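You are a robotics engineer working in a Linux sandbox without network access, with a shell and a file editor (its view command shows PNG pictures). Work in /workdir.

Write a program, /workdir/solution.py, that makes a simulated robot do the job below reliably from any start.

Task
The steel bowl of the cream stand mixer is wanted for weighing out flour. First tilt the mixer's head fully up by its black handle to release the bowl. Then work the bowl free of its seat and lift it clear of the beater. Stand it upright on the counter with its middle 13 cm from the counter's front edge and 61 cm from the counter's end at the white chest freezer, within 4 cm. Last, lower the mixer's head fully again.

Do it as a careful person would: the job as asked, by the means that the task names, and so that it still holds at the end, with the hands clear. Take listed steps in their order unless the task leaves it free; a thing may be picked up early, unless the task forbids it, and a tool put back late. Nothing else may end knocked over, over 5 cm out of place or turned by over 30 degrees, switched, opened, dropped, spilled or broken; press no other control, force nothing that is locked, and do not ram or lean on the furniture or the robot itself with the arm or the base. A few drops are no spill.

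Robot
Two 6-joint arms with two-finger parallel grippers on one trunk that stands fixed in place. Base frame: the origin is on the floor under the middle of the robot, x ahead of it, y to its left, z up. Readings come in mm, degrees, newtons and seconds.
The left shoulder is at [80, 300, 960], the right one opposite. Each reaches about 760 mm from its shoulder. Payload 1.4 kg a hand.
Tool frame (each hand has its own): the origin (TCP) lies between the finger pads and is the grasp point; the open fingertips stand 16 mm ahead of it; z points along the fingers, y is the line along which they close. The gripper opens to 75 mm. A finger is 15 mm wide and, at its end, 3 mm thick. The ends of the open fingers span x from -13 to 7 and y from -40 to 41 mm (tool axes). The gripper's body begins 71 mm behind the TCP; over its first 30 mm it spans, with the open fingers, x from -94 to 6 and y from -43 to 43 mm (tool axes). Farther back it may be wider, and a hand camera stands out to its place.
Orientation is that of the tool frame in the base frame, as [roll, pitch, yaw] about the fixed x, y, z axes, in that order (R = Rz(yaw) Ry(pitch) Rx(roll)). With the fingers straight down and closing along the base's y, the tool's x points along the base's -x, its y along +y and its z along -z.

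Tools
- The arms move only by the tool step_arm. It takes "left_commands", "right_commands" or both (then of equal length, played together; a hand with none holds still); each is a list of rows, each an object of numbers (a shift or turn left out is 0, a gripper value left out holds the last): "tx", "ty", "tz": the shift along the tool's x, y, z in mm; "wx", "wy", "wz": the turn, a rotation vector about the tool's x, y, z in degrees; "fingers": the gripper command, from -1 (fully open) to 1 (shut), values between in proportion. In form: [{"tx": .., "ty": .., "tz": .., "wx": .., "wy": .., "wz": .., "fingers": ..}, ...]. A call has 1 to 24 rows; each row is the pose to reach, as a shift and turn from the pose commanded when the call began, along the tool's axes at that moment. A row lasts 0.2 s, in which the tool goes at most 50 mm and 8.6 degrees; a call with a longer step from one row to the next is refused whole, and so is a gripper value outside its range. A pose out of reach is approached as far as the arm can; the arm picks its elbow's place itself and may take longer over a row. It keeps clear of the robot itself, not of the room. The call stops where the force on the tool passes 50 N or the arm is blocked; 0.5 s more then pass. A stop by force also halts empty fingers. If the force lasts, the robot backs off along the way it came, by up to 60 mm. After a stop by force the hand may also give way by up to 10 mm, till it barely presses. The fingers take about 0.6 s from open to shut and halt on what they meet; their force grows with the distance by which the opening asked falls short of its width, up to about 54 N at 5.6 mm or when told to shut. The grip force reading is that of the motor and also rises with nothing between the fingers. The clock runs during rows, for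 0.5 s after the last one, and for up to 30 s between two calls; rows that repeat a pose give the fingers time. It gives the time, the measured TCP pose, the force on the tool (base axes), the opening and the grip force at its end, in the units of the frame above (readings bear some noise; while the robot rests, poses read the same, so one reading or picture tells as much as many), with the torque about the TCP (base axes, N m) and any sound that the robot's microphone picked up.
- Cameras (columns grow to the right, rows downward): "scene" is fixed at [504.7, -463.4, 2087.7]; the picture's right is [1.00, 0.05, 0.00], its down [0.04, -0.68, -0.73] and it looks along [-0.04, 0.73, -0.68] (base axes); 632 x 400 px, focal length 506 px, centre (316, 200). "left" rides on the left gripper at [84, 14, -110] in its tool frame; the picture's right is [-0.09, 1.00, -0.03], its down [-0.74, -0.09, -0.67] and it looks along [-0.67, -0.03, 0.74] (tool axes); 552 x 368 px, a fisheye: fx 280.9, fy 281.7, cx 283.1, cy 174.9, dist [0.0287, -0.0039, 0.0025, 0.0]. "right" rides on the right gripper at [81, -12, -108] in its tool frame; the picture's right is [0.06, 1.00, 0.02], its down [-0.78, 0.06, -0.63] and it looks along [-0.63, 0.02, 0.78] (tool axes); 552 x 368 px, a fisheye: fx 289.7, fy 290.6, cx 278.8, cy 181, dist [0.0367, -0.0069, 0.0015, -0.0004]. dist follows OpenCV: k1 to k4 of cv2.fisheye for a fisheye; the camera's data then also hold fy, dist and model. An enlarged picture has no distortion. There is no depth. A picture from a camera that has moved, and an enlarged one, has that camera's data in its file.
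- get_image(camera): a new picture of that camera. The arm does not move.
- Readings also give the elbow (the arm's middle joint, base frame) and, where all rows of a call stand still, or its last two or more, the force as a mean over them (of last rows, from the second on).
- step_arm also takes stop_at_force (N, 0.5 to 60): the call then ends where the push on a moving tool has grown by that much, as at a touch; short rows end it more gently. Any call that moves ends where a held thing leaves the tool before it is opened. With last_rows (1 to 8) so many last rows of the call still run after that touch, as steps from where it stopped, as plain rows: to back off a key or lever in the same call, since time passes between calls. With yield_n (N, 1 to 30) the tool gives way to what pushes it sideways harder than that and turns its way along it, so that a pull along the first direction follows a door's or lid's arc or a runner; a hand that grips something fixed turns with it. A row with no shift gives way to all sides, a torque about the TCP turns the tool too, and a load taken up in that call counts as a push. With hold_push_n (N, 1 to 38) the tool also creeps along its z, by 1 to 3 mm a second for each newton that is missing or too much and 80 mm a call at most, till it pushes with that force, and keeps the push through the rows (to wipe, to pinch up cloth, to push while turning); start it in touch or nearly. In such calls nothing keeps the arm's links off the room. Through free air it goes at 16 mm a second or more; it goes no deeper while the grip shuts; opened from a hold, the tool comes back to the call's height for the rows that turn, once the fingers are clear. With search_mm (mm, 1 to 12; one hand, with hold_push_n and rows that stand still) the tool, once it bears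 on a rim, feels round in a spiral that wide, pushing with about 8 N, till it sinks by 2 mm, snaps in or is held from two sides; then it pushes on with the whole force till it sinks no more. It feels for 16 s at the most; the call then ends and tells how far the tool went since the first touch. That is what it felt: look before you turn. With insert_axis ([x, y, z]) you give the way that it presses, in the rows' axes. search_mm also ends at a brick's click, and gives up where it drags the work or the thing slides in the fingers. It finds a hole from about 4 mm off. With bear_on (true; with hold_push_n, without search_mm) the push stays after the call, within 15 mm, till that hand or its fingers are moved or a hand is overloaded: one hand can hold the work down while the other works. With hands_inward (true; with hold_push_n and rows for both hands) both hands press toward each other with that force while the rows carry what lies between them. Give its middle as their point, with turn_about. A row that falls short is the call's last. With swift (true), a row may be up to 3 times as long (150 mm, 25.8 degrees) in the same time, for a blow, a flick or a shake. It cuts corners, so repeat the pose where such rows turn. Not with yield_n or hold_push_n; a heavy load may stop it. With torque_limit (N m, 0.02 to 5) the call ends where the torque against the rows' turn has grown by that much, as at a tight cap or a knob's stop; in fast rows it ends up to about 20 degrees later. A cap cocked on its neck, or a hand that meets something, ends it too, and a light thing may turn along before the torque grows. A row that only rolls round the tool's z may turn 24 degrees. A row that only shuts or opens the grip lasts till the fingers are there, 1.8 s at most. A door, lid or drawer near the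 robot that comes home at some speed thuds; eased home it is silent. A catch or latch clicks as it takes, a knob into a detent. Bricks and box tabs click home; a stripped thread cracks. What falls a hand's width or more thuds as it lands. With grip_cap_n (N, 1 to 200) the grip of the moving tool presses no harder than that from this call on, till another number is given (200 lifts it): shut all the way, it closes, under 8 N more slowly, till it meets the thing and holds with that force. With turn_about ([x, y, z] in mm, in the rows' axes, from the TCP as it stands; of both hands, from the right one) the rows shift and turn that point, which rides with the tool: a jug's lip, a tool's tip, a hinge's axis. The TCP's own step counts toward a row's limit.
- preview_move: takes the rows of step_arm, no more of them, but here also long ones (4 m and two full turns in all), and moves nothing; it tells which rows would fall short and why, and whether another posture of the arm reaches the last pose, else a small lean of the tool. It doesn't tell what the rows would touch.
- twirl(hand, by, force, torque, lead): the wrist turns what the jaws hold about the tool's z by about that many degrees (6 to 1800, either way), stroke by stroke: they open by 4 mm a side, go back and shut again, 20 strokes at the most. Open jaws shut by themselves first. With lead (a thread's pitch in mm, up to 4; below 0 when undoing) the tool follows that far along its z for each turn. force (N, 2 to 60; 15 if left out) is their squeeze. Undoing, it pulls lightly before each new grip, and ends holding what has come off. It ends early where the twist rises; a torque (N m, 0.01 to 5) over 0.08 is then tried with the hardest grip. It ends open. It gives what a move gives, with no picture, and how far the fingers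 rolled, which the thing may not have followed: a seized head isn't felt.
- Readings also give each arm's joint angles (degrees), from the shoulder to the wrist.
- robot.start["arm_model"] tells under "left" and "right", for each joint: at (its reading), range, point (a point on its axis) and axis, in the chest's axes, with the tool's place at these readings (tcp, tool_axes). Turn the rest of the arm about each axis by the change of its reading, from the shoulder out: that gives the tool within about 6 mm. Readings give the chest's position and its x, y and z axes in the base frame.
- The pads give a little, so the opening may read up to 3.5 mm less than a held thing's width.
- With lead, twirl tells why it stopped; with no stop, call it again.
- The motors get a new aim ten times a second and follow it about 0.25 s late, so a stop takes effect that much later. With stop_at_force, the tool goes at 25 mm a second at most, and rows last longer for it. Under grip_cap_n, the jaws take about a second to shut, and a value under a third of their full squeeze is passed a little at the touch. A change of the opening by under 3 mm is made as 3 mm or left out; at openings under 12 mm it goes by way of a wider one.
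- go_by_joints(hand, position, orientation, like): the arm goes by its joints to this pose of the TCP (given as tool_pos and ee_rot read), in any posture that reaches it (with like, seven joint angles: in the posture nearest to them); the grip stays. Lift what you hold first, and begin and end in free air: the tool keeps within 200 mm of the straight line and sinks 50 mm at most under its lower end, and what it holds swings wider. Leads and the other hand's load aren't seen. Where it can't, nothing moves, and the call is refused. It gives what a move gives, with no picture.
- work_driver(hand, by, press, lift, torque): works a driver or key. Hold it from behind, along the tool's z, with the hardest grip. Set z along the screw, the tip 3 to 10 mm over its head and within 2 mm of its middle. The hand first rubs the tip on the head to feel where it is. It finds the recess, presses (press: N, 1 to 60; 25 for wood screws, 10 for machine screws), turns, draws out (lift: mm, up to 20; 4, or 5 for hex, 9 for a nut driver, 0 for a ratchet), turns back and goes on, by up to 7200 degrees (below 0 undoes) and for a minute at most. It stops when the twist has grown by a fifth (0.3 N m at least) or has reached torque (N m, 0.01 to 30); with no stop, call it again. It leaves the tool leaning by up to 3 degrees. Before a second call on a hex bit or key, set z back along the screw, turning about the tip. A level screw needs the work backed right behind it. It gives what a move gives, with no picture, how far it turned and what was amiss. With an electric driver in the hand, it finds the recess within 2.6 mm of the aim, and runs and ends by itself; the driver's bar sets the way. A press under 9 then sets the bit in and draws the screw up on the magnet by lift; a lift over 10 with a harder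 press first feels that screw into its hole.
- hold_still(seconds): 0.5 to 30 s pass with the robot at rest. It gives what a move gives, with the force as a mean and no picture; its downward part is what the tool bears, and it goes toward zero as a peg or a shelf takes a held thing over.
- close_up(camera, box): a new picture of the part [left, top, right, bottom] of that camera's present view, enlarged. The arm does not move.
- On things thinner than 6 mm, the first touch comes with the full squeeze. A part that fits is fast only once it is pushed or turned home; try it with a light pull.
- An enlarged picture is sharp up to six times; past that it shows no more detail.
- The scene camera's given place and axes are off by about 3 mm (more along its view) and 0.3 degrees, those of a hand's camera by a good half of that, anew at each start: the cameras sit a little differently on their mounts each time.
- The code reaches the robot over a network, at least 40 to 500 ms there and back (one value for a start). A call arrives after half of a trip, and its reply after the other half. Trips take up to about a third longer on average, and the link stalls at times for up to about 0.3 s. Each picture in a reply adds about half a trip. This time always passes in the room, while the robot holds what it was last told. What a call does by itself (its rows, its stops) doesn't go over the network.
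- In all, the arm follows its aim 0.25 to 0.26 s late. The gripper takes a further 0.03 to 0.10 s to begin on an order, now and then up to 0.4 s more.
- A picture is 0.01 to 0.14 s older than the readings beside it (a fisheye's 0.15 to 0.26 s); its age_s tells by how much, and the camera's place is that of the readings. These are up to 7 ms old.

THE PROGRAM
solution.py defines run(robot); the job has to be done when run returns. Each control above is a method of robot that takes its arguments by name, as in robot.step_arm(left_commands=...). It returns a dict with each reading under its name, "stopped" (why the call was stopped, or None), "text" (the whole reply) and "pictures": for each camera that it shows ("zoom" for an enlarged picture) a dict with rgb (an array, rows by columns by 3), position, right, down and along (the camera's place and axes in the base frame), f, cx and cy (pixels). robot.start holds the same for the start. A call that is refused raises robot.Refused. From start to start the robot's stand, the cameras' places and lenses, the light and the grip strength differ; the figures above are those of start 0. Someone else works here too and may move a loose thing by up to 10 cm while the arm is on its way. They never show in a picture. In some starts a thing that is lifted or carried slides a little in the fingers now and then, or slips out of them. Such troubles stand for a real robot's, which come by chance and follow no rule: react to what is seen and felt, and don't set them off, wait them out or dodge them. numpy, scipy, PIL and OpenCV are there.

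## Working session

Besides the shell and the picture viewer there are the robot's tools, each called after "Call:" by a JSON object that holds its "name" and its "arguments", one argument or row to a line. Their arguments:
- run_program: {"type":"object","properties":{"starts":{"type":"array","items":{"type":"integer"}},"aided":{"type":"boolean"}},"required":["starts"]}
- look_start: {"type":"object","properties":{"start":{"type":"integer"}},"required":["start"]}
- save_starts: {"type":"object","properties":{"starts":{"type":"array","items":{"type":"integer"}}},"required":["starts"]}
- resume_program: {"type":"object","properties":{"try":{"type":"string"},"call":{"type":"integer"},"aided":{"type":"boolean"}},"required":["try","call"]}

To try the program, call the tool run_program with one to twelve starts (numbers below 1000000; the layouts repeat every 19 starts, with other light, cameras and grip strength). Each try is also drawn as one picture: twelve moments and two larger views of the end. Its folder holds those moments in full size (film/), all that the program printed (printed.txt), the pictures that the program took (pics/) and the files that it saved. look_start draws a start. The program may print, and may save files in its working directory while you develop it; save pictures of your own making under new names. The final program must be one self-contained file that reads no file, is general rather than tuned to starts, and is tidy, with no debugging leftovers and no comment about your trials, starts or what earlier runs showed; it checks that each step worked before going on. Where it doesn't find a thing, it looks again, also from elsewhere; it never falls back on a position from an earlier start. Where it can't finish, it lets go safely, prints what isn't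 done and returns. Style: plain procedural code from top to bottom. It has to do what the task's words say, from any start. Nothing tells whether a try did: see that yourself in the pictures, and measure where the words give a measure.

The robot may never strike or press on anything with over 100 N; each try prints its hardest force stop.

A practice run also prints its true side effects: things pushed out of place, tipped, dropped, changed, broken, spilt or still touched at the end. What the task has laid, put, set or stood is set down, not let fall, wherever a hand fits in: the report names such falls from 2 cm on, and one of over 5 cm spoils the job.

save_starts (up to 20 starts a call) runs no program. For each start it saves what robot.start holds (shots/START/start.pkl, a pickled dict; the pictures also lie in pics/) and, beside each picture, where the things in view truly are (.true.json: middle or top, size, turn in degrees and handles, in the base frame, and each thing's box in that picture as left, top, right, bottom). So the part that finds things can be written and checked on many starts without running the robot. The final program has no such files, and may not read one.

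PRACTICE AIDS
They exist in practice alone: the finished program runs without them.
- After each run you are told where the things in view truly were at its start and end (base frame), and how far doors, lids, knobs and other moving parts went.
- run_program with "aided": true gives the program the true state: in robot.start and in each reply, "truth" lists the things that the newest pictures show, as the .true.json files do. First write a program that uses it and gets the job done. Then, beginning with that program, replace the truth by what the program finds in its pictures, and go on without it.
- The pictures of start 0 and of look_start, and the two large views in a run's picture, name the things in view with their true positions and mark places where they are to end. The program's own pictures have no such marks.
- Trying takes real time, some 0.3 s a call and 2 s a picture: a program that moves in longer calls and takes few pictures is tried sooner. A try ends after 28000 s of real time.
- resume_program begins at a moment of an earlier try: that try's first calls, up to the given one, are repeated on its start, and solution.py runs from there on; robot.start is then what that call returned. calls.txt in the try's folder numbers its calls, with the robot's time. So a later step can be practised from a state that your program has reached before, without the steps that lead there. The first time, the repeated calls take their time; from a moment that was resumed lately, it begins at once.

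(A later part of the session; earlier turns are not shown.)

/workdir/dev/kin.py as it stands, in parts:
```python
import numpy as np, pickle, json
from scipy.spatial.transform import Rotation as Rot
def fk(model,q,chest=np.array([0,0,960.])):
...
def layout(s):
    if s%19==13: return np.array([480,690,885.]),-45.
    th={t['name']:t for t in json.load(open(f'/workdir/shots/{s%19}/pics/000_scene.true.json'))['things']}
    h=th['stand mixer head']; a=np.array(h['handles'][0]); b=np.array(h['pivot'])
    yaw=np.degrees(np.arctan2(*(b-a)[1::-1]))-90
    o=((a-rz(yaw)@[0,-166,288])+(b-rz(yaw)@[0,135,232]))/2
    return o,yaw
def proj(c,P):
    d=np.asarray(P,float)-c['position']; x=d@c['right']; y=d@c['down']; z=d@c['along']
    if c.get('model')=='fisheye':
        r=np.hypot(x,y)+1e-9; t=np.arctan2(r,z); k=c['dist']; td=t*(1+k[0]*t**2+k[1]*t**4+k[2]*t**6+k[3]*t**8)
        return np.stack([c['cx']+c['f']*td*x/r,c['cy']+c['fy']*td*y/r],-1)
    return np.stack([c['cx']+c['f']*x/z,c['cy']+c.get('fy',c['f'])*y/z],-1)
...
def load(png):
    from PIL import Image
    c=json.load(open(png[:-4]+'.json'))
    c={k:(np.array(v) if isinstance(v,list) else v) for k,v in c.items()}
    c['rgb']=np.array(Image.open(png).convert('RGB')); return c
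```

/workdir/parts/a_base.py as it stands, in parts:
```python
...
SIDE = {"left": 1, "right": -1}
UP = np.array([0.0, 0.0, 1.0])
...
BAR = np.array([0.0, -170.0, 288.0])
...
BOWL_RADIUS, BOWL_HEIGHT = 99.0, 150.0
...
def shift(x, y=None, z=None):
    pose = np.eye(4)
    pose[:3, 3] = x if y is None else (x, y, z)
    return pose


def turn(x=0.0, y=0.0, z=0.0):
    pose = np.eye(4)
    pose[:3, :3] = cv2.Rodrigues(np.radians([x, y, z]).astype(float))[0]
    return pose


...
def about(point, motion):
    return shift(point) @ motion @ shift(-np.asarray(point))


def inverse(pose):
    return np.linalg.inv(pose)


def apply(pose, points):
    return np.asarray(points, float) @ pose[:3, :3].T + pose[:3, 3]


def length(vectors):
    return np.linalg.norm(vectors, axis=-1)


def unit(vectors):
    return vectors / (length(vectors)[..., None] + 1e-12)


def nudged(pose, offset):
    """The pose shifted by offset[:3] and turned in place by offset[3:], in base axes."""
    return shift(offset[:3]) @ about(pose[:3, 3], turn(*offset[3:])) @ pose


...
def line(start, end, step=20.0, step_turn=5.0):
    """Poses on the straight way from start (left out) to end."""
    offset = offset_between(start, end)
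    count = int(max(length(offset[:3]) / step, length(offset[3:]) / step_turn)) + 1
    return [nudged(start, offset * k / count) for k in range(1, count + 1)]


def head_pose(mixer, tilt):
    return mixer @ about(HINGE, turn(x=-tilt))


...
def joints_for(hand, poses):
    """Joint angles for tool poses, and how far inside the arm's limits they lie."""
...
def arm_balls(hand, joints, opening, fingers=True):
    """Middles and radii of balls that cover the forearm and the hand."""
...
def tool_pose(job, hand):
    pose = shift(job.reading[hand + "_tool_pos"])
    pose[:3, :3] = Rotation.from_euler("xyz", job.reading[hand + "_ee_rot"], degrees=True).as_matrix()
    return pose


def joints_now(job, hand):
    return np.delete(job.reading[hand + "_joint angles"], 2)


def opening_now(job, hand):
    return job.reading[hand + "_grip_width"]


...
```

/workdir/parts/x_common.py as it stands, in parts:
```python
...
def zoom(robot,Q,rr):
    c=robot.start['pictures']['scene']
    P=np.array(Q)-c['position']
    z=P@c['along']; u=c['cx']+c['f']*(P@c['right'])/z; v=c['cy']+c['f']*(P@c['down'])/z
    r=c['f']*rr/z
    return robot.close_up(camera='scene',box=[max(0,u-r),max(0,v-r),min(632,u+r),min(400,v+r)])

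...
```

View /workdir/dev/t.png

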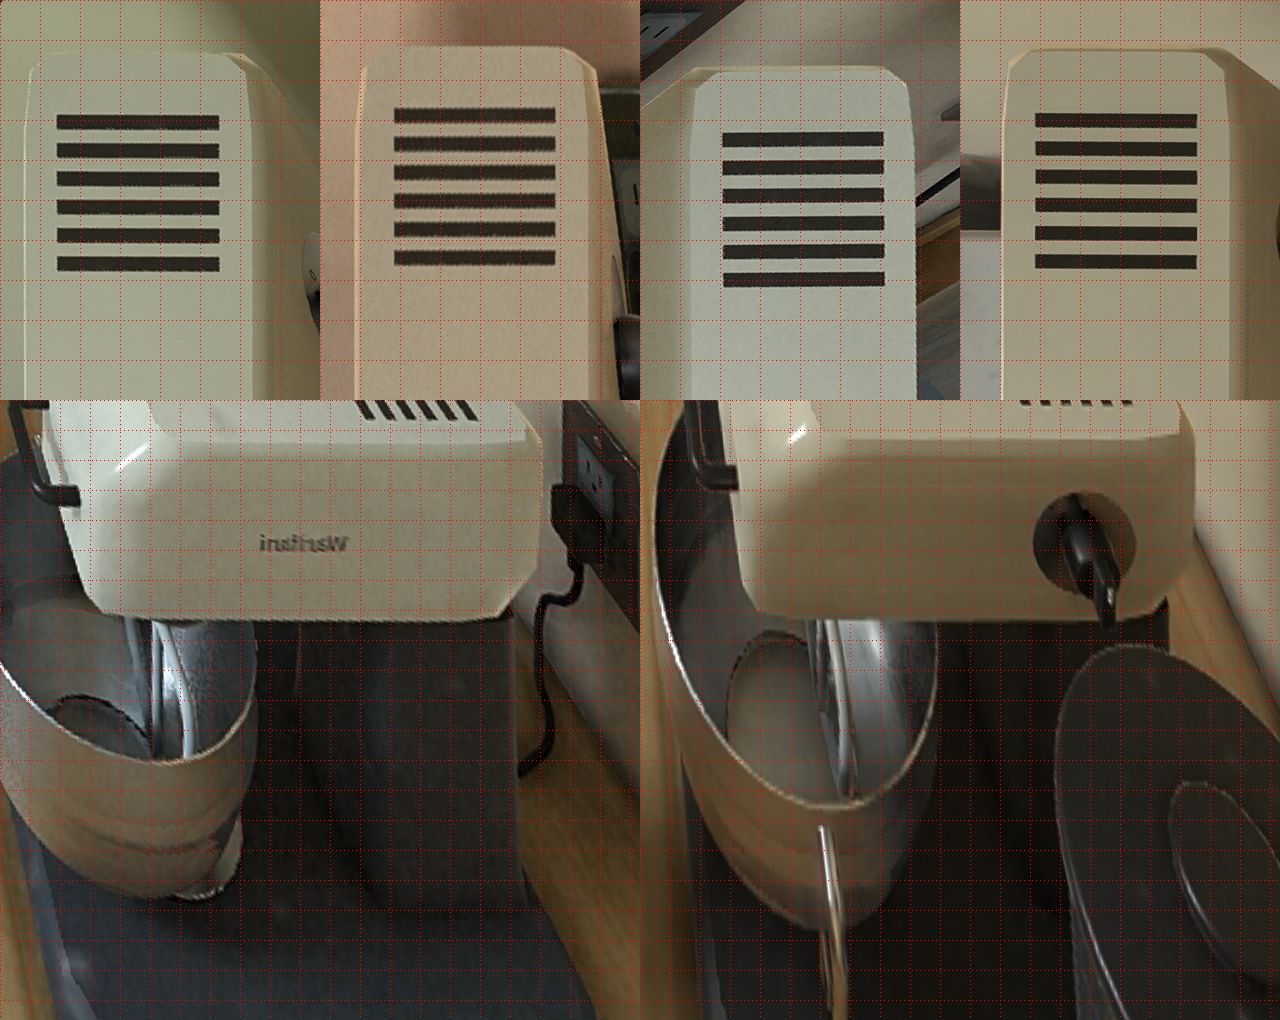

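```bash
cd /workdir; cat > parts/b_vision.py <<'E'

# ---------------------------------------------------------------- what the mixer looks like

HEAD_CORNERS = [(50, 160, 350), (42, 174, 347), (50, -85, 350), (63, 160, 337), (63, -85, 335), (55, 178, 330), (55, 178, 255), (63, 150, 236), (50, 150, 226), (63, -110, 236), (50, -120, 226), (45, -140, 240), (55, -135, 245), (52, -135, 305), (40, -138, 315)]
FOOT_CORNERS = [(110, 155, 5), (90, 175, 5), (110, -155, 5), (90, -175, 5), (110, 155, 28), (90, 175, 28), (110, -155, 28), (90, -175, 28), (95, 160, 38), (95, -160, 38)]
COLUMN_CORNERS = [(55, 50, 38), (55, 165, 38), (50, 60, 224), (50, 165, 224)]
HANDLE_PATH = [(40, -140, 288), (40, -160, 288), (30, -170, 288)]
HANDLE_RADIUS = 6.0
VENTS = (40.0, 70.0, 14.0, 3.5, 350.0)
HUB = (-70.0, 45.0, 204.0, 226.0)
BOWL_RINGS = [(50, 0), (75, 25), (91, 60), (98, 105), (100, 149)]
DARK, BRIGHT, EITHER = 1, -1, 0


def ring(radius, height, count=48):
    angles = np.arange(count) * 2 * np.pi / count
    return np.stack([radius * np.cos(angles), radius * np.sin(angles), np.full(count, height)], 1)


def mirrored(corners):
    return np.vstack([corners, np.array(corners)[::-1] * [-1, 1, 1]]).astype(float)


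def solid(name, part, shade, corners):
    faces = np.unique(ConvexHull(corners).equations.round(4), axis=0)
    return SimpleNamespace(name=name, part=part, shade=shade, corners=corners, faces=faces)


def make_solids():
    return [solid("head", "head", EITHER, mirrored(HEAD_CORNERS)),
          solid("hub", "head", DARK, np.vstack([ring(HUB[1], z, 20) for z in HUB[2:]]) + [0, HUB[0], 0]),
          solid("foot", "body", DARK, mirrored(FOOT_CORNERS)),
          solid("column", "body", DARK, mirrored(COLUMN_CORNERS)),
          solid("belly", "bowl", EITHER, np.vstack([ring(*size, 32) for size in BOWL_RINGS]))]


SOLIDS = make_solids()


def silhouette(corners, eye):
    """The edges that outline a convex solid as seen from the eye, clockwise."""
    rays = corners - eye
    along = unit(unit(rays).mean(0))
    right = unit(np.cross(along, UP))
    flat = np.stack([rays @ right, rays @ np.cross(along, right)], 1) / np.maximum(rays @ along, 1)[:, None]
    loop = corners[ConvexHull(flat).vertices]
    return loop, np.roll(loop, -1, 0)


def spread_along(starts, ends, spacing):
    """Evenly spaced points on the edges, with the edges' directions."""
    reached = np.cumsum(length(ends - starts))
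    places = np.arange(spacing / 2, reached[-1], spacing)
    edge = np.searchsorted(reached, places)
    ways = unit(ends - starts)[edge]
    return ends[edge] - ways * (reached[edge] - places)[:, None], ways


def ray_span(faces, eye, points):
    """Where the rays to the points enter and leave a convex solid, in mm beyond each point."""
    rates = unit(points - eye) @ faces[:, :3].T + 1e-12
    hits = -(faces[:, :3] @ eye + faces[:, 3]) / rates - length(points - eye)[:, None]
    return np.where(rates < 0, hits, -np.inf).max(1), np.where(rates > 0, hits, np.inf).min(1)


def part_poses(scene):
    return {"body": scene.mixer, "head": head_pose(scene.mixer, scene.tilt), "bowl": scene.bowl}


def outline(scene, eye, spacing=8.0):
    """Points on the edges of mixer and bowl that the eye can see, each in its part's frame."""
    poses = part_poses(scene)
    eyes = {part: apply(inverse(pose), eye) for part, pose in poses.items()}
    groups = []
    for body in SOLIDS:
        starts, ends = silhouette(body.corners, eyes[body.part])
        points, ways = spread_along(starts, ends, spacing)
        keep = (points[:, 2] < BOWL_HEIGHT - 8) | (body.part != "bowl")
        groups.append((body.name, body.part, body.shade, points[keep], unit(np.cross(ways, points - eyes[body.part]))[keep]))
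    path = mirrored(HANDLE_PATH)
    points, ways = spread_along(path[:-1], path[1:], spacing / 2.5)
    for side in (1, -1):
        outward = side * unit(np.cross(ways, points - eyes["head"]))
        groups.append(("handle", "head", DARK, points + HANDLE_RADIUS * outward, outward))
    half_length, first, pitch, half_width, height = VENTS
    slot = np.array([(x, y, 0, 0, y, 0) for x in (-0.7, 0, 0.7) for y in (1, -1)] + [(x, 0, 0, x, 0, 0) for x in (1, -1)])
    for k in range(6):
        groups.append(("vents", "head", DARK, slot[:, :3] * (half_length, half_width, 0) + (0, first + k * pitch, height + 0.5), slot[:, 3:]))
    rim = ring(BOWL_RADIUS, BOWL_HEIGHT - 1, int(700 / spacing))
    groups.append(("rim", "bowl", EITHER, rim, unit(np.cross(np.cross(UP, rim), rim - eyes["bowl"]))))
    name, part, shade = (np.repeat([group[k] for group in groups], [len(group[3]) for group in groups]) for k in range(3))
    marks = SimpleNamespace(name=name, part=part, shade=shade, point=np.vstack([group[3] for group in groups]),
                            outward=np.vstack([group[4] for group in groups]))
    world, seen = placed(scene, marks.part, marks.point), np.ones(len(name), bool)
    for body in SOLIDS:
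        enters, leaves = ray_span(body.faces, eyes[body.part], apply(inverse(poses[body.part]), world))
        crossed = (enters < leaves) & (name != body.name) & ((name != "rim") | (body.part != "bowl"))
        seen &= ~(crossed & ((enters < -3) | ((shade == DARK) & (body.shade == DARK))))
    return chosen(marks, seen)


def chosen(marks, which):
    return SimpleNamespace(**{key: value[which] for key, value in vars(marks).items()})


def placed(scene, parts, points):
    world = np.empty_like(points)
    for part, pose in part_poses(scene).items():
        world[parts == part] = apply(pose, points[parts == part])
    return world


# ---------------------------------------------------------------- pictures

def project(picture, points):
    rays = np.asarray(points, float) - picture["position"]
    x, y, z = (rays @ picture[axis] for axis in ("right", "down", "along"))
    if picture.get("model") == "fisheye":
        angle = np.arctan2(np.hypot(x, y), z)
        scale = angle * np.polyval(np.r_[picture["dist"][::-1], 1], angle ** 2) / (np.hypot(x, y) + 1e-9)
    else:
        scale = 1 / np.maximum(z, 1e-3)
    return np.stack([picture["cx"] + picture["f"] * scale * x,
                     picture["cy"] + picture.get("fy", picture["f"]) * scale * y], -1) - 0.5


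def sample(image, pixels):
    """The image's values at the pixels; zero outside it."""
    grid = np.asarray(pixels, np.float32).reshape(-1, pixels.shape[-2], 2)
    return cv2.remap(image, grid, None, cv2.INTER_LINEAR).reshape(pixels.shape[:-1] + image.shape[2:])


def prepare(job, picture, camera):
    """Add to a picture its smoothed colours and the mask of what the robot itself leaves free."""
    free = np.zeros(picture["rgb"].shape[:2], np.uint8)
    free[3:-3, 3:-3] = 1
    if picture.get("model") == "fisheye":
        free &= cv2.erode((cv2.blur(picture["rgb"].max(2), (5, 5)) > 2).astype(np.uint8), np.ones((15, 15)))
    for hand in SIDE:
        if hand == camera:
            half, tool = opening_now(job, hand) / 2, tool_pose(job, hand)
            finger = [(x, half + y, 18) for x in (-14, 8) for y in (-2, 6)]
            finger += [(x, half + y, -60) for x in (-60, 8) for y in (-2, 38)]
            body = [(x, y, z) for x in (-94, 10) for y in (-48, 0, 48) for z in (-58, -130)]
            for corners in (finger, np.array(finger) * [1, -1, 1], body):
                cv2.fillConvexPoly(free, cv2.convexHull(project(picture, apply(tool, corners)).astype(np.int32)), 0)
        elif camera == "scene":
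            middles, radii = arm_balls(hand, joints_now(job, hand), opening_now(job, hand))
            sizes = picture["f"] * radii / length(middles[0] - picture["position"])
            for pixel, size in zip(project(picture, middles[0]), sizes):
                cv2.circle(free, tuple(np.clip(pixel, -1e5, 1e5).astype(int).tolist()), int(size), 0, -1)
    smooth = cv2.GaussianBlur(picture["rgb"].astype(np.float32), (0, 0), 0.8)
    return dict(picture, free=free.astype(np.float32), smooth=smooth)


def edge_offsets(picture, pixels, normals, shade, reach):
    """How far along each normal the best edge lies, and how distinct it is (0 to 1)."""
    steps = np.arange(-int(reach) - 2, int(reach) + 3)
    spots = pixels[:, None] + steps[:, None] * normals[:, None]
    sideways = (normals[:, ::-1] * [1, -1])[:, None]
    colours = sum(sample(picture["smooth"], spots + k * sideways) for k in (-1.5, 0, 1.5)) / 3
    change = colours[:, 2:] - colours[:, :-2]
    slope = np.where(shade[:, None] == EITHER, length(change) / 1.73, shade[:, None] * change.mean(-1))
    peaks = (slope[:, 1:-1] >= slope[:, :-2]) & (slope[:, 1:-1] > slope[:, 2:])
    contrast = np.maximum(slope[:, 1:-1] - 2, 0) / (colours[:, 2:-2].mean(-1) + 30)
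    distinct = peaks * (sample(picture["free"], spots[:, 2:-2]) > 0.99) * contrast / (contrast + 0.08)
    rows = np.arange(len(pixels))
    best = (distinct * np.exp(-0.5 * (steps[2:-2] / reach) ** 2)).argmax(1)
    before, at, after = (slope[rows, best + k] for k in range(3))
    fraction = np.clip((after - before) / np.maximum(2 * (2 * at - before - after), 1e-6), -0.5, 0.5)
    return steps[2:-2][best] + fraction, distinct[rows, best]


def edge_distances(picture):
    """Maps of the distance to the nearest edge, for each of 12 directions from dark to bright."""
    light = 100 * np.log(cv2.GaussianBlur(picture["smooth"], (0, 0), 0.8) + 25)
    across, down = cv2.Sobel(light, -1, 1, 0), cv2.Sobel(light, -1, 0, 1)
    edges = (cv2.Canny(across.astype(np.int16), down.astype(np.int16), 18, 40, L2gradient=True) > 0) & (picture["free"] > 0)
    direction = np.arctan2(down.sum(-1), across.sum(-1))
    return np.array([cv2.distanceTransform(np.uint8(~(edges & (np.cos(direction - k * np.pi / 6) > 0.88))), cv2.DIST_L2, 3)
                     for k in range(12)])


def mismatch(picture, maps, pixels, normals, shade, cap):
    """For each row of pixels, how badly they lie on edges of the right kind (0 to 1)."""
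    height, width = picture["free"].shape
    u, v = (np.clip(pixels[..., k] + 0.5, 0, size - 1).astype(int) for k, size in enumerate((width, height)))
    direction = np.round(np.arctan2(normals[:, 1], normals[:, 0]) * 6 / np.pi).astype(int)
    distance = np.minimum(maps[direction % 12, v, u], maps[(direction + 6 * (shade == EITHER)) % 12, v, u])
    return np.where(picture["free"][v, u] > 0, np.minimum(distance / cap, 1), 0.7).mean(-1)


# ---------------------------------------------------------------- fitting the shape to pictures

def varied(scene, change):
    """The scene moved as a whole (6 numbers), its head tilted (1) and its bowl moved (6)."""
    whole = shift(change[:3]) @ about(scene.pivot, turn(*change[3:6]))
    rim = shift(0, 0, BOWL_HEIGHT)
    bowl = nudged(scene.bowl @ rim, change[7:]) @ inverse(rim)
    return SimpleNamespace(mixer=whole @ scene.mixer, tilt=scene.tilt + change[6], bowl=whole @ bowl,
                           pivot=scene.pivot, whole=whole)


def in_picture(picture, scene, marks):
    """The marks' pixels and their outward normals."""
    pixels = project(picture, placed(scene, marks.part, marks.point))
    beyond = project(picture, placed(scene, marks.part, marks.point + 0.5 * marks.outward))
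    along = np.cross(marks.outward, UP)
    aside = unit(project(picture, placed(scene, marks.part, marks.point + 0.5 * along)) - pixels)
    normals = beyond - pixels
    normals -= (marks.name == "vents")[:, None] * (normals * aside).sum(1, keepdims=True) * aside
    return pixels, unit(normals)


def linearised(picture, scene, change, doubt, names, spacing=8.0):
    """The visible marks, their pixels and normals, and how the pixels move with the change."""
    now = varied(scene, change)
    marks = outline(now, picture["position"], spacing)
    marks = chosen(marks, np.isin(marks.name, names))
    pixels, normals = in_picture(picture, now, marks)
    flow = np.zeros(pixels.shape + (len(change),))
    for k in np.flatnonzero(doubt):
        moved = varied(scene, change + 0.01 * np.eye(len(change))[k])
        flow[..., k] = (project(picture, placed(moved, marks.part, marks.point)) - pixels) / 0.01
    return marks, pixels, normals, flow


def search(picture, scene, doubt, names):
    """A rough fit: a crowd of guesses within the doubt, thinned out and narrowed in rounds."""
    maps, chance = edge_distances(picture), np.random.default_rng(0)
    crowd = np.zeros((1, len(doubt)))
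    for scatter, cap in ((1.2, 14), (0.5, 12), (0.35, 10), (0.25, 8), (0.15, 6), (0.1, 5), (0.06, 4), (0.04, 3)):
        around = crowd[0]
        marks, pixels, normals, flow = linearised(picture, scene, around * doubt, doubt, names, 12.0)
        if len(pixels) == 0:
            break
        crowd = np.vstack([crowd, chance.choice(crowd, 3000) + chance.normal(0, scatter, (3000, len(doubt))) * (doubt > 0)])
        guesses = pixels + np.tensordot((crowd - around) * doubt, flow, (1, 2))
        cost = mismatch(picture, maps, guesses, normals, marks.shade, cap) + 0.003 * (crowd ** 2).sum(1)
        crowd = crowd[np.argsort(cost)[:40]]
    return crowd[0] * doubt


def refine(pictures, scene, doubt, names, change, reaches=(8, 6, 4, 3, 3)):
    """Pull the shape's edges onto those in the pictures. Tells which share of each was found."""
    for reach in reaches:
        rows, gaps, weights, kinds = [], [], [], []
        for picture in pictures:
            marks, pixels, normals, flow = linearised(picture, scene, change, doubt, names)
            if len(pixels) == 0:
                continue
            scale = max(1, picture["f"] / length(apply(scene.mixer, BAR) - picture["position"]))
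            offsets, distinct = edge_offsets(picture, pixels, normals, marks.shade, reach * scale)
            shown = sample(picture["free"], pixels) > 0.99
            rows += list((normals[..., None] * flow).sum(1)[shown] * doubt / scale)
            gaps += list(offsets[shown] / scale)
            weights += list(distinct[shown])
            kinds += list(marks.name[shown])
        rows, gaps, weights, kinds = np.reshape(rows, (-1, len(doubt))), np.array(gaps), np.array(weights), np.array(kinds)
        step, left = np.zeros(len(doubt)), gaps
        for _ in range(6):
            pull = 0.3 * weights / (1 + (3 * left / reach) ** 2) ** 2
            step = np.linalg.solve(rows.T * pull @ rows + np.eye(len(doubt)),
                                   rows.T @ (pull * gaps) - change / np.maximum(doubt, 1e-9))
            left = gaps - rows @ step
        change = change + step * doubt
    fit = varied(scene, change)
    matched = (np.abs(left) < 1.5) & (weights > 0.25)
    fit.change = change
    fit.count = {name: int(matched[kinds == name].sum()) for name in names}
    fit.share = {name: fit.count[name] / max(int((kinds == name).sum()), 1) for name in names}
    fit.doubt = doubt * np.sqrt(np.diag(np.linalg.inv(rows.T * pull @ rows + np.eye(len(doubt)))))
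    return fit

E
sed -i 's/^from scipy.spatial.transform import Rotation/from scipy.spatial import ConvexHull\nfrom scipy.spatial.transform import Rotation/' parts/a_base.py
cat > dev/vis.py <<'E'
import sys,glob,pickle,importlib.util,os
sys.path.insert(0,'/workdir/dev')
import kin
src=''.join(open(p).read() for p in sorted(glob.glob('/workdir/parts/[a-w]_*.py')))
open('/workdir/dev/S.py','w').write(src)
import S
from S import *
np.set_printoptions(precision=1,suppress=True,linewidth=170)
ALL=['head','hub','foot','column','handle','vents','rim','belly']
def draw(pic,scene,names=ALL,gamma=0.7):
    im=(255*(pic['rgb'][:,:,::-1]/255.)**gamma).astype(np.uint8).copy()
    im[pic['free']==0]=im[pic['free']==0]*0.7+np.array([60,0,0])
    m=outline(scene,pic['position']); m=chosen(m,np.isin(m.name,names)); px,n=in_picture(pic,scene,m)
    for p,nn,sh in zip(px,n,m.shade):
        if np.abs(p).max()<3000:
            cv2.line(im,tuple((p*16).astype(int).tolist()),tuple(((p+3*nn)*16).astype(int).tolist()),(0,255,0) if sh else (0,0,255),1,cv2.LINE_AA,4)
    return im
def sheet(ims,cols,path='/workdir/dev/t.png',scale=1):
    w=max(i.shape[1] for i in ims); h=max(i.shape[0] for i in ims)
    W=np.zeros((h*((len(ims)+cols-1)//cols),w*cols,3),np.uint8)
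    for k,i in enumerate(ims): W[(k//cols)*h:(k//cols)*h+i.shape[0],(k%cols)*w:(k%cols)*w+i.shape[1]]=i
    if scale!=1: W=cv2.resize(W,None,fx=scale,fy=scale,interpolation=cv2.INTER_AREA)
    cv2.imwrite(path,W)
def startjob(s): return SimpleNamespace(reading=pickle.load(open(f'/workdir/shots/{s}/start.pkl','rb')))
E
cat > dev/t7.py <<'E'
from vis import *
import time
ims=[];data=[]
for s in (0,3,4,7,10,14,17,18):
    M,B=pickle.load(open(f'/workdir/runs/006_start{s}/true.pkl','rb')); job=startjob(s)
    pics=[prepare(job,kin.load(f),'scene') for f in sorted(glob.glob(f'/workdir/runs/006_start{s}/pics/*zoom.png'))]
    sc=SimpleNamespace(mixer=M,bowl=B,tilt=0.,pivot=apply(M,[0,0,200]))
    doubt=np.array([8,8,8,.3,.3,.5,0,0,0,0,0,0,0]); t=time.time()
    ch=search(pics[0],sc,doubt,ALL); t1=time.time()
    f=refine(pics,sc,doubt,ALL,ch); print(s,ch[:6],f.change[:6],{k:round(v,2) for k,v in f.share.items()},round(t1-t,1),round(time.time()-t1,1))
    data.append((pics,sc,doubt,f.change))
    if s in(0,7,14): ims+=[draw(pics[0],f),draw(pics[3],f)]
sheet(ims,2); pickle.dump(data,open('fitdata.pkl','wb'))
E
cd dev; python3 t7.py
```

```text
0 [-0.2 11.7 -0.2 -0.1  0.3  0.2] [-0.9  8.3  3.2 -0.5  0.2  0.5] {'head': 0.42, 'hub': 0.0, 'foot': 0.17, 'column': 0.03, 'handle': 0.35, 'vents': 0.68, 'rim': 0.93, 'belly': 0.6} 0.3 0.1
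3 [-1.1  0.3  6.9  0.1 -0.1  0.5] [ 3.9  0.9  3.9 -0.3  0.4  0.6] {'head': 0.57, 'hub': 0.0, 'foot': 0.25, 'column': 0.6, 'handle': 0.11, 'vents': 0.62, 'rim': 0.99, 'belly': 0.62} 0.2 0.1
4 [ 4.2  5.9 -2.6 -0.   0.1  0.1] [ 5.3  5.3 -4.4 -0.6  0.4 -0.3] {'head': 0.41, 'hub': 0.0, 'foot': 0.14, 'column': 0.0, 'handle': 0.34, 'vents': 0.84, 'rim': 0.87, 'belly': 0.57} 0.2 0.1
7 [ 2.4 -3.  -1.7  0.2  0.1  0.1] [ 3.2 -3.1 -2.9  0.2  0.2  0.2] {'head': 0.43, 'hub': 0.0, 'foot': 0.13, 'column': 0.15, 'handle': 0.32, 'vents': 0.68, 'rim': 0.98, 'belly': 0.48} 0.2 0.1
10 [  7.    4.5 -10.   -0.    0.    0.1] [ 16.4   4.7 -23.3  -0.5  -0.2   0.4] {'head': 0.42, 'hub': 0.0, 'foot': 0.12, 'column': 0.04, 'handle': 0.34, 'vents': 0.9, 'rim': 0.68, 'belly': 0.57} 0.2 0.1
14 [ 6.3  2.1 -0.9 -0.3  0.1 -0.4] [ 3.2  2.8  0.7 -0.3  0.6 -0.4] {'head': 0.51, 'hub': 0.0, 'foot': 0.26, 'column': 0.04, 'handle': 0.26, 'vents': 0.66, 'rim': 0.98, 'belly': 0.67} 0.3 0.1
17 [ 1.4  8.6 -2.5 -0.   0.2  0.3] [ 0.2  4.8  0.1 -0.2  0.1  0.6] {'head': 0.37, 'hub': 0.0, 'foot': 0.19, 'column': 0.0, 'handle': 0.45, 'vents': 0.78, 'rim': 0.99, 'belly': 0.46} 0.3 0.1
18 [-4.1 -2.4 -7.2  0.1  0.2  0.4] [-5.  -1.  -6.5  0.2  0.2  0.1] {'head': 0.51, 'hub': 0.06, 'foot': 0.13, 'column': 0.29, 'handle': 0.24, 'vents': 0.68, 'rim': 0.98, 'belly': 0.5} 0.3 0.1
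```

View /workdir/dev/t.png

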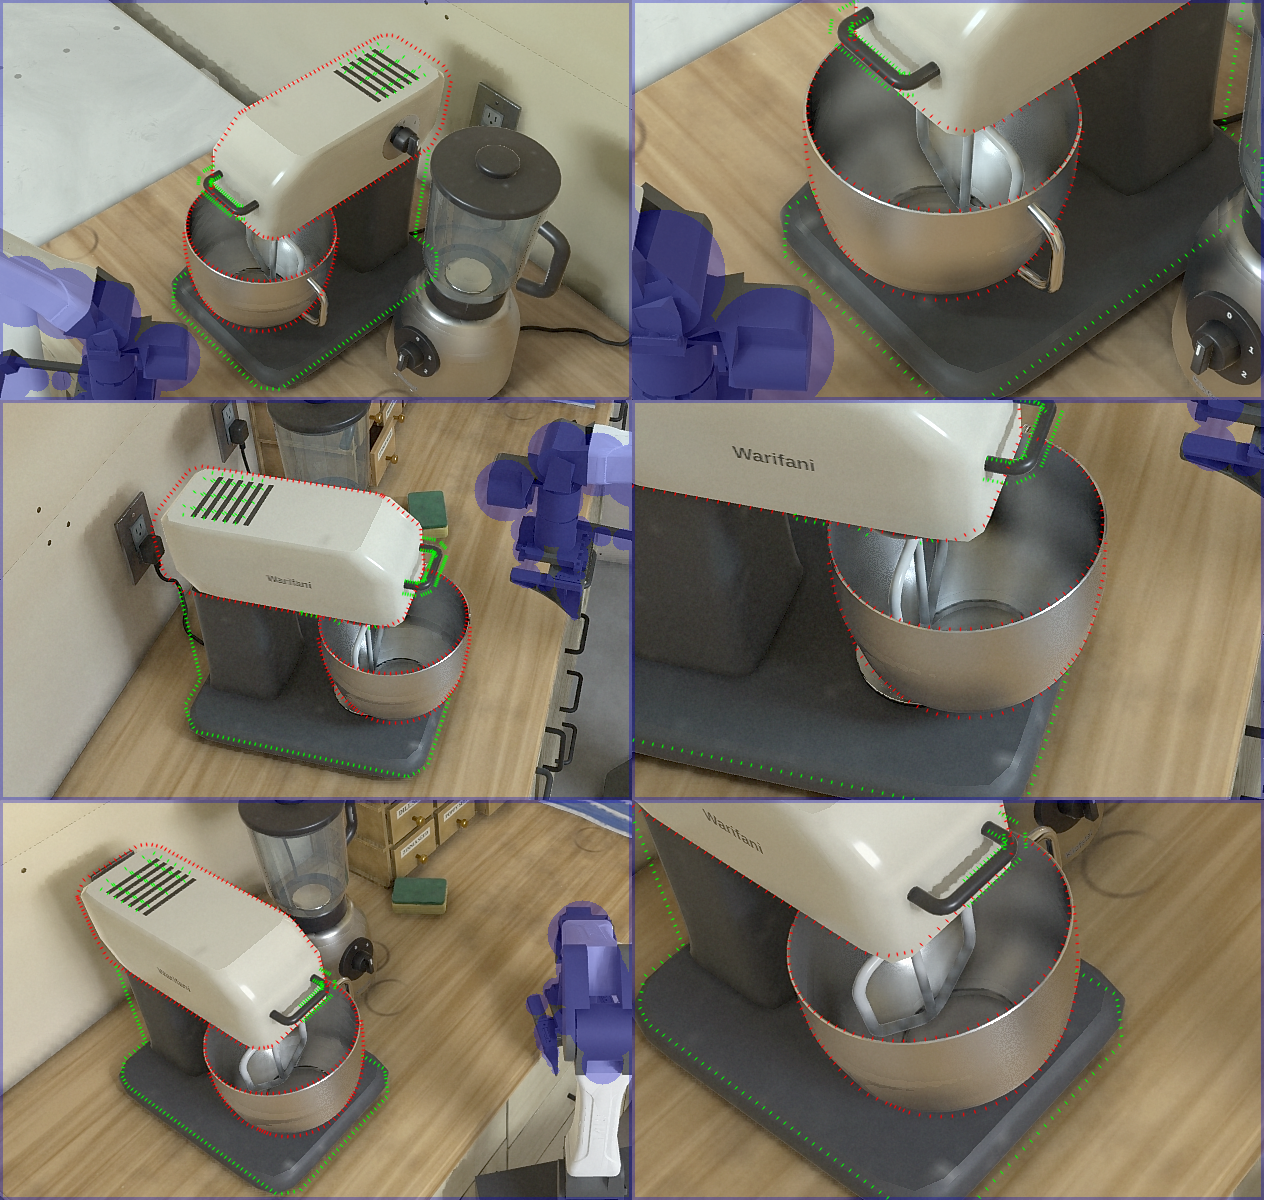

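```bash
cd /workdir; cat >> dev/vis.py <<'E'
def cam_pose(c):
    T=np.eye(4); T[:3,:3]=Rotation.from_matrix(np.stack([c['right'],c['down'],c['along']],1)).as_matrix(); T[:3,3]=c['position']; return T
def handjob(s,hand,pic,opening):
    job=startjob(s); T=cam_pose(pic)@inverse(cam_pose(job.reading['pictures'][hand]))@tool_pose(job,hand)
    job.reading[hand+'_tool_pos']=T[:3,3]; job.reading[hand+'_ee_rot']=Rotation.from_matrix(T[:3,:3]).as_euler('xyz',degrees=True)
    job.reading[hand+'_grip_width']=opening; job.reading[hand+'_joint angles']=np.insert(joints_for(hand,T)[0],2,0)
    return job
E
cat > dev/shape.py <<'E'
from vis import *
from scipy.spatial import cKDTree
import re
data=pickle.load(open('fitdata.pkl','rb'))
o,yaw=kin.layout(1); M=shift(o)@turn(z=yaw); B=shift(514,154,995)@turn(z=-93)@shift(-18.5,0,-75)
f4=sorted(glob.glob('/workdir/runs/004_start1/pics/*left.png')); z4=sorted(glob.glob('/workdir/runs/004_start1/pics/*zoom.png'))
for f,w,tilt in ((f4[1],50,0),(f4[2],50,0),(f4[-1],28,50),('/workdir/runs/005_start1/pics/052_left.png',45,50)):
    pic=kin.load(f); job=handjob(1,'left',pic,w); pic=prepare(job,pic,'left')
    sc=SimpleNamespace(mixer=M,bowl=B,tilt=tilt,pivot=tool_pose(job,'left')[:3,3]); doubt=np.array([8,8,8,3,3,3,0,0,0,0,0,0,0.])
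    data.append(([pic],sc,doubt,search(pic,sc,doubt,ALL)))
    if f==f4[-1]:
        pic=prepare(job,kin.load(z4[-1]),'scene'); sc=SimpleNamespace(mixer=M,bowl=B,tilt=tilt,pivot=o+[0,0,200]); doubt=data[0][2]
        data.append(([pic],sc,doubt,search(pic,sc,doubt,ALL)))
if os.path.exists('moredata.pkl'): data+=pickle.load(open('moredata.pkl','rb'))
KEYS={'HEAD_CORNERS':'head','FOOT_CORNERS':'foot','COLUMN_CORNERS':'column','HANDLE_PATH':'handle','HANDLE_RADIUS':'handle','VENTS':'vents','HUB':'hub','BOWL_RINGS':'belly','BOWL_RADIUS':'rim'}
shapes={k:np.shape(getattr(S,k)) for k in KEYS}
x0=np.concatenate([np.ravel(getattr(S,k)) for k in KEYS]).astype(float); owner=np.concatenate([[KEYS[k]]*int(np.prod(shapes[k])) for k in KEYS])
def setx(x):
    i=0
    for k in KEYS:
        n=int(np.prod(shapes[k])); setattr(S,k,x[i:i+n].reshape(shapes[k]) if shapes[k] else x[i]); i+=n
    S.SOLIDS=S.make_solids()
x=x0.copy(); ch=[d[3] for d in data]
for it,reach in enumerate(eval(sys.argv[1])):
    setx(x); items=[]; names=[n for n in ALL if n!='vents' or reach<=5]
    for k,(pics,sc,doubt,_) in enumerate(data):
        for pic in pics:
            m,px,n,flow=linearised(pic,sc,ch[k],doubt,names,5.)
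            scale=max(1,pic['f']/length(apply(sc.mixer,BAR)-pic['position']))
            off,dis=edge_offsets(pic,px,n,m.shade,reach*scale); ok=(sample(pic['free'],px)>.99)&(dis>.15)
            items.append(dict(k=k,pic=pic,now=varied(sc,ch[k]),name=m.name[ok],px=px[ok],n=n[ok],gap=off[ok]/scale,w=dis[ok],Jp=(n[...,None]*flow).sum(1)[ok,:6]/scale,scale=scale,Js=np.zeros((ok.sum(),len(x)))))
    for j in range(len(x)):
        xx=x.copy(); xx[j]+=0.2; setx(xx); cache={}
        for t in items:
            if t['k'] not in cache:
                m=S.outline(t['now'],t['pic']['position'],5.); cache[t['k']]=chosen(m,m.name==owner[j])
            m=cache[t['k']]; sel=t['name']==owner[j]
            if not sel.any() or len(m.name)==0: continue
            px,n=in_picture(t['pic'],t['now'],m); d,i=cKDTree(np.hstack([px,5*n])).query(np.hstack([t['px'][sel],5*t['n'][sel]]))
            g=((px[i]-t['px'][sel])*n[i]).sum(1)/t['scale']/0.2; g[(d>3*t['scale'])|(np.abs(g)>6)]=0
            t['Js'][sel,j]=g
    N=len(x)+6*len(data); A=[]
    for t in items:
        a=np.zeros((len(t['gap']),N)); a[:,:len(x)]=t['Js']; a[:,len(x)+6*t['k']:len(x)+6*t['k']+6]=t['Jp']; A.append(a)
    A=np.vstack(A); gap=np.concatenate([t['gap'] for t in items]); w=np.concatenate([t['w'] for t in items]); nm=np.concatenate([t['name'] for t in items])
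    sig=np.r_[np.full(len(x),8.),np.concatenate([d[2][:6]*[.5,.5,.5,1,1,1] for d in data])]; cur=np.r_[x-x0,np.concatenate([c[:6] for c in ch])]; left=gap
    for _ in range(8):
        p=w/(1+(2.5*left/reach)**2)**2
        st=np.linalg.solve(A.T*p@A+np.diag(1/sig**2+0.05),A.T@(p*gap)-cur/sig**2); left=gap-A@st
    x+=st[:len(x)]
    for k in range(len(data)): ch[k]=ch[k]+np.r_[st[len(x)+6*k:len(x)+6*k+6],np.zeros(7)]
    print(reach,{n:round(float((np.abs(gap[nm==n])<1).mean()),2) for n in names},flush=True)
setx(x); src=open('/workdir/parts/b_vision.py').read()
for k in KEYS:
    v=np.round(getattr(S,k),1).tolist(); v=[tuple(a) for a in v] if len(shapes[k])==2 else tuple(v) if shapes[k] else v
    print(k,'=',v); src=re.sub(rf'(?m)^{k} = .*$',f'{k} = {v}',src)
open('/workdir/parts/b_vision.py','w').write(src)
print(np.array(ch)[:,:6].T)
sheet([draw(data[k][0][0],varied(data[k][1],ch[k])) for k in eval(sys.argv[2])],2)
E
sed -i 's/^VENTS = .*/VENTS = (40.0, 63.0, 14.0, 3.5, 350.0)/' parts/b_vision.py
cd dev; time python3 shape.py "(12,12,10,8,7,5,4,3,3,2.5)" "(0,3,8,10,11,12)"
```

```text
12 {'head': 0.38, 'hub': 0.26, 'foot': 0.15, 'column': 0.12, 'handle': 0.23, 'rim': 0.76, 'belly': 0.31}
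12 {'head': 0.69, 'hub': 0.72, 'foot': 0.24, 'column': 0.45, 'handle': 0.81, 'rim': 0.82, 'belly': 0.47}
10 {'head': 0.72, 'hub': 0.69, 'foot': 0.4, 'column': 0.64, 'handle': 0.85, 'rim': 0.85, 'belly': 0.45}
8 {'head': 0.79, 'hub': 0.69, 'foot': 0.47, 'column': 0.74, 'handle': 0.85, 'rim': 0.86, 'belly': 0.5}
7 {'head': 0.81, 'hub': 0.76, 'foot': 0.53, 'column': 0.73, 'handle': 0.88, 'rim': 0.86, 'belly': 0.56}
5 {'head': 0.85, 'hub': 0.51, 'foot': 0.6, 'column': 0.76, 'handle': 0.89, 'vents': 0.05, 'rim': 0.88, 'belly': 0.62}
4 {'head': 0.88, 'hub': 0.76, 'foot': 0.63, 'column': 0.77, 'handle': 0.9, 'vents': 0.66, 'rim': 0.89, 'belly': 0.74}
3 {'head': 0.89, 'hub': 0.75, 'foot': 0.67, 'column': 0.82, 'handle': 0.93, 'vents': 1.0, 'rim': 0.91, 'belly': 0.78}
3 {'head': 0.89, 'hub': 0.6, 'foot': 0.65, 'column': 0.84, 'handle': 0.94, 'vents': 1.0, 'rim': 0.91, 'belly': 0.79}
2.5 {'head': 0.91, 'hub': 0.82, 'foot': 0.7, 'column': 0.85, 'handle': 0.94, 'vents': 1.0, 'rim': 0.92, 'belly': 0.82}
HEAD_CORNERS = [(48.3, 156.4, 350.3), (46.3, 166.1, 346.1), (50.8, -86.1, 348.6), (61.9, 152.8, 344.0), (60.4, -90.7, 344.1), (54.6, 162.4, 342.8), (48.8, 179.6, 237.4), (61.9, 110.3, 236.5), (48.5, 152.9, 229.0), (61.9, -105.5, 235.4), (48.6, -129.7, 228.1), (46.5, -140.5, 235.2), (58.6, -133.0, 235.7), (58.4, -133.4, 308.0), (42.8, -142.2, 319.3)]
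FOOT_CORNERS = [(120.4, 161.7, -7.4), (89.3, 174.1, 6.0), (125.7, -137.5, -3.6), (84.7, -170.7, -0.8), (120.1, 130.3, 37.2), (90.7, 169.5, 31.2), (122.9, -131.4, 26.1), (114.1, -163.8, 20.9), (112.4, 161.2, 28.4), (95.0, -160.0, 38.0)]
COLUMN_CORNERS = [(60.6, 61.3, 22.5), (53.7, 149.4, 37.1), (50.9, 60.0, 229.1), (50.6, 145.1, 229.9)]
HANDLE_PATH = [(34.2, -146.7, 287.4), (33.8, -161.3, 287.5), (27.7, -168.0, 287.2)]
HANDLE_RADIUS = 5.0
VENTS = (40.1, 70.6, 14.1, 3.5, 348.6)
HUB = (-72.8, 43.8, 205.8, 229.4)
BOWL_RINGS = [(45.8, 7.2), (85.0, 42.9), (89.2, 54.9), (99.4, 94.9), (98.0, 168.5)]
BOWL_RADIUS = 98.9
[[-0.5  2.6  0.8  2.4  8.   2.2  0.3 -5.3  1.2  0.9  1.9  1.   1.3]
 [ 6.4 -0.1  5.8 -2.  -7.   3.3  0.6 -0.4  0.6  1.9  3.6  1.2  0.2]
 [ 4.8  5.8  0.1 -2.4  0.1  1.6  2.9 -6.8  3.6  2.8  1.3 -0.2  2.5]
 [-0.2 -0.1 -0.2 -0.1  0.3 -0.5 -0.2 -0.  -0.8 -0.8 -0.5 -0.1 -1.1]
 [ 0.3  0.3  0.1  0.4  0.3  0.3  0.3  0.8  0.7  0.4 -0.1  0.2  0.6]
 [ 0.1  0.1  0.1  0.3 -0.1 -0.2  0.4 -0.4 -1.1 -1.7 -0.8 -0.5 -1.3]]
real	1m6.178s
user	1m9.251s
sys	0m0.380s
```

View /workdir/dev/t.png

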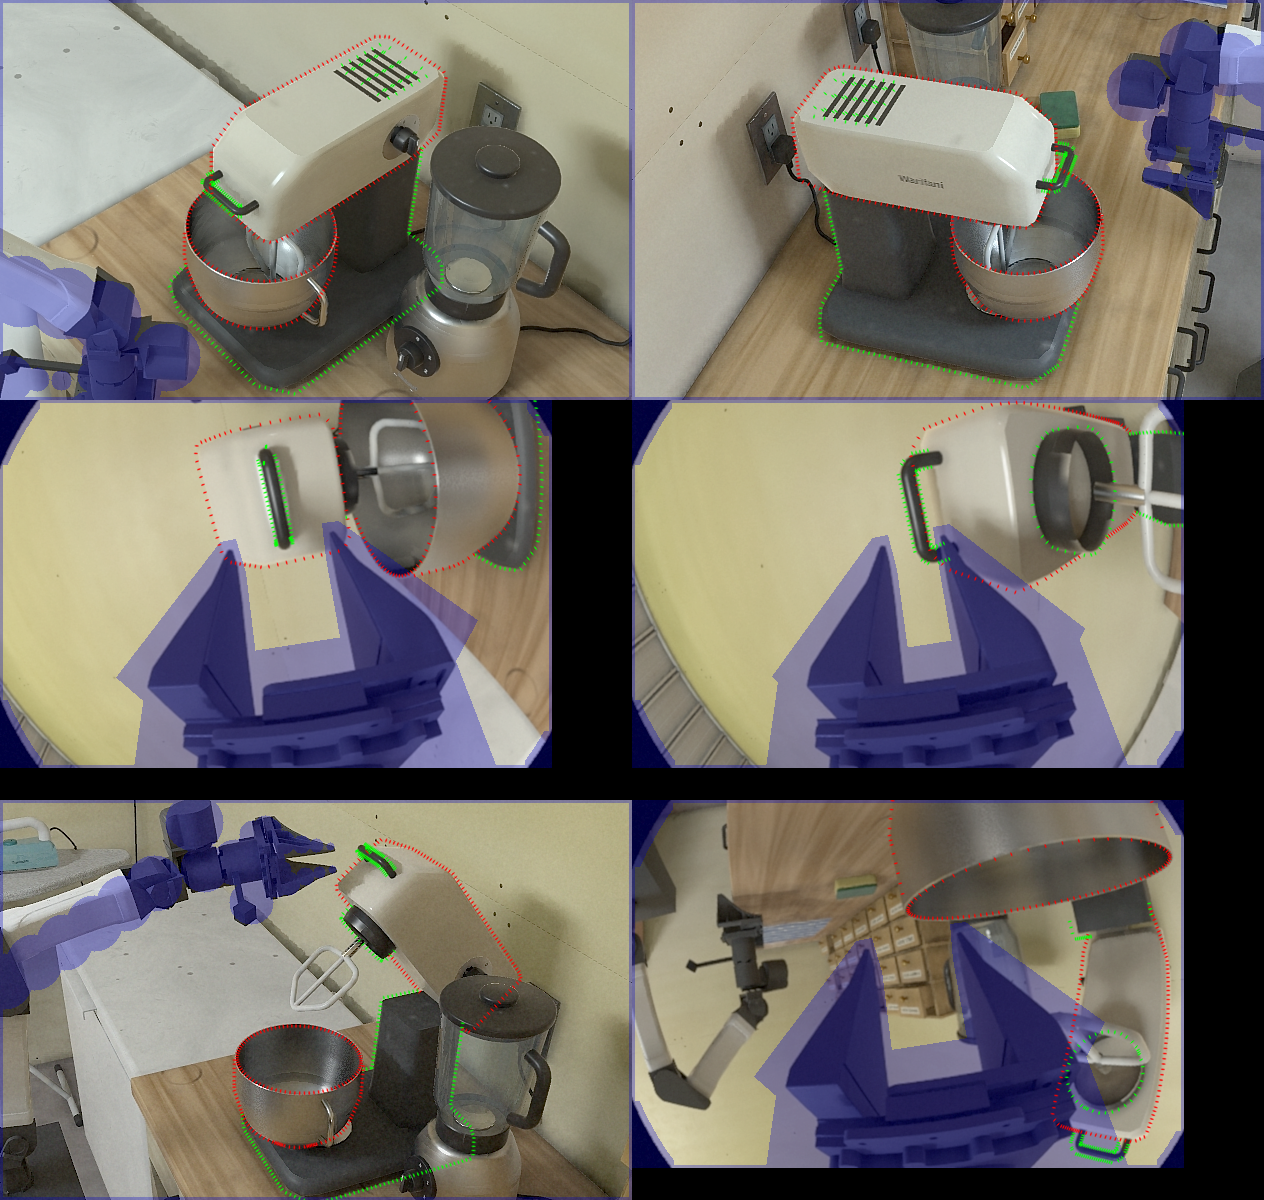

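```bash
cd /workdir; sed -i 's/^VENTS = .*/VENTS = (40.0, 58.0, 14.0, 3.5, 348.6)/; s/^BOWL_RINGS = .*/BOWL_RINGS = [(48, 0), (68, 22), (86, 47), (95, 72), (99.4, 100), (100, 149)]/; s/^HANDLE_PATH = .*/HANDLE_PATH = [(34.2, -143.7, 287.4), (33.8, -161.3, 287.5), (27.7, -168.0, 287.2)]/' parts/b_vision.py
cd dev; python3 - <<'E'
s=open('shape.py').read()
s=s.replace("cur=np.r_[x-x0","sig[len(x)-3:len(x)-1]=0.01; sig[len(x)-12]=0.01; cur=np.r_[x-x0")
open('shape.py','w').write(s)
E
python3 t7.py >/dev/null; python3 shape.py "(8,7,6,5,4,3,3,2.5,2.5)" "(0,4,5,7)" | tail -17; python3 t7.py | cut -c1-220
```

```text
2.5 {'head': 0.92, 'hub': 0.66, 'foot': 0.72, 'column': 0.82, 'handle': 0.94, 'vents': 1.0, 'rim': 0.92, 'belly': 0.79}
2.5 {'head': 0.93, 'hub': 0.75, 'foot': 0.7, 'column': 0.83, 'handle': 0.93, 'vents': 0.95, 'rim': 0.92, 'belly': 0.78}
HEAD_CORNERS = [(46.3, 157.6, 351.8), (45.7, 169.4, 343.6), (52.2, -87.0, 348.6), (61.9, 147.5, 344.3), (60.3, -90.8, 344.8), (58.5, 160.6, 342.5), (58.6, 157.9, 269.8), (62.2, 111.4, 236.5), (54.1, 136.7, 231.3), (61.9, -104.4, 235.3), (42.7, -129.0, 228.0), (46.7, -140.6, 235.3), (58.9, -133.0, 235.9), (58.6, -133.4, 308.5), (40.1, -143.5, 316.8)]
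FOOT_CORNERS = [(121.0, 161.7, -7.6), (89.3, 174.1, 6.0), (126.3, -135.2, -3.4), (85.1, -171.1, -1.1), (122.6, 122.8, 35.2), (91.1, 170.4, 30.2), (123.2, -130.3, 25.2), (115.7, -162.5, 18.3), (113.5, 161.9, 26.7), (95.0, -160.0, 38.0)]
COLUMN_CORNERS = [(70.5, 68.8, 7.5), (53.4, 150.5, 34.5), (51.0, 60.5, 228.8), (49.6, 147.0, 231.1)]
HANDLE_PATH = [(34.2, -150.7, 287.7), (33.7, -161.7, 287.7), (27.7, -168.2, 287.5)]
HANDLE_RADIUS = 5.0
VENTS = (40.1, 56.8, 14.1, 3.5, 348.9)
HUB = (-71.5, 43.2, 206.2, 229.4)
BOWL_RINGS = [(44.2, -0.0), (69.1, 24.7), (86.0, 44.0), (93.5, 70.3), (99.4, 92.4), (100.0, 149.0)]
BOWL_RADIUS = 99.1
[[-0.5  4.6  2.2  3.1  8.9  3.9  0.4 -4.6  1.5  1.1  1.8  1.6  1.6]
 [ 8.5  0.2  5.4 -4.  -6.5  3.7  2.7 -2.7  0.6  2.4  3.8  2.9 -0. ]
 [ 2.6  3.9 -1.7 -4.6 -1.4 -0.3  1.1 -9.1  3.2  2.5  0.7 -1.2  2.4]
 [-0.2 -0.1 -0.2 -0.1  0.3 -0.5 -0.2 -0.1 -0.8 -0.7 -0.5 -0.1 -1.1]
 [ 0.3  0.2  0.1  0.4  0.2  0.3  0.3  0.8  0.6  0.3 -0.3  0.3  0.4]
 [ 0.2  0.1  0.1  0.1 -0.1 -0.1  0.4 -0.5 -1.1 -2.1 -0.9 -0.3 -1.3]]
0 [-0.5  8.9  2.6 -0.1  0.1  0.2] [-0.5  8.7  2.5 -0.2  0.3  0.1] {'head': 0.87, 'hub': 0.0, 'foot': 0.57, 'column': 1.0, 'handle': 0.98, 'vents': 1.0, 'rim': 0.97, 'belly': 0.85} 0.3 0.1
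3 [ 6.5  0.6  2.4 -0.   0.1 -0. ] [ 4.7  0.3  3.8 -0.1  0.2  0.1] {'head': 0.93, 'hub': 0.0, 'foot': 0.72, 'column': 0.65, 'handle': 0.0, 'vents': 1.0, 'rim': 1.0, 'belly': 0.84} 0.2 0.1
4 [ 1.2  5.7 -0.9 -0.1  0.4  0.3] [ 2.1  5.5 -1.5 -0.2  0.1  0.1] {'head': 0.95, 'hub': 0.0, 'foot': 0.51, 'column': 0.98, 'handle': 0.94, 'vents': 1.0, 'rim': 0.95, 'belly': 0.95} 0.2 0.1
7 [ 2.9 -3.5 -4.1 -0.1  0.4  0.2] [ 3.2 -4.  -4.5 -0.1  0.4  0.2] {'head': 0.96, 'hub': 0.0, 'foot': 0.8, 'column': 0.96, 'handle': 0.96, 'vents': 1.0, 'rim': 0.98, 'belly': 0.82} 0.2 0.1
10 [ 8.5 -6.4 -1.   0.   0.2 -0.4] [ 8.9 -6.6 -1.1  0.3  0.2 -0.1] {'head': 0.85, 'hub': 0.0, 'foot': 0.37, 'column': 0.3, 'handle': 0.93, 'vents': 1.0, 'rim': 0.93, 'belly': 0.85} 0.2 0.1
14 [ 3.7  4.  -0.  -0.3  0.1  0.1] [ 4.1  3.7 -0.5 -0.5  0.2 -0.1] {'head': 0.95, 'hub': 0.0, 'foot': 0.79, 'column': 0.97, 'handle': 0.97, 'vents': 1.0, 'rim': 0.99, 'belly': 0.85} 0.2 0.1
17 [ 0.5  2.6  1.4 -0.2  0.2  0.4] [ 0.4  3.1  1.  -0.2  0.2  0.4] {'head': 0.76, 'hub': 0.0, 'foot': 0.61, 'column': 1.0, 'handle': 0.97, 'vents': 1.0, 'rim': 1.0, 'belly': 0.87} 0.2 0.1
18 [-4.4 -2.9 -8.4 -0.2  0.5 -0.1] [-4.4 -2.8 -9.2 -0.   0.7 -0.4] {'head': 0.96, 'hub': 0.0, 'foot': 0.67, 'column': 0.94, 'handle': 0.95, 'vents': 1.0, 'rim': 0.98, 'belly': 0.82} 0.2 0.1
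```

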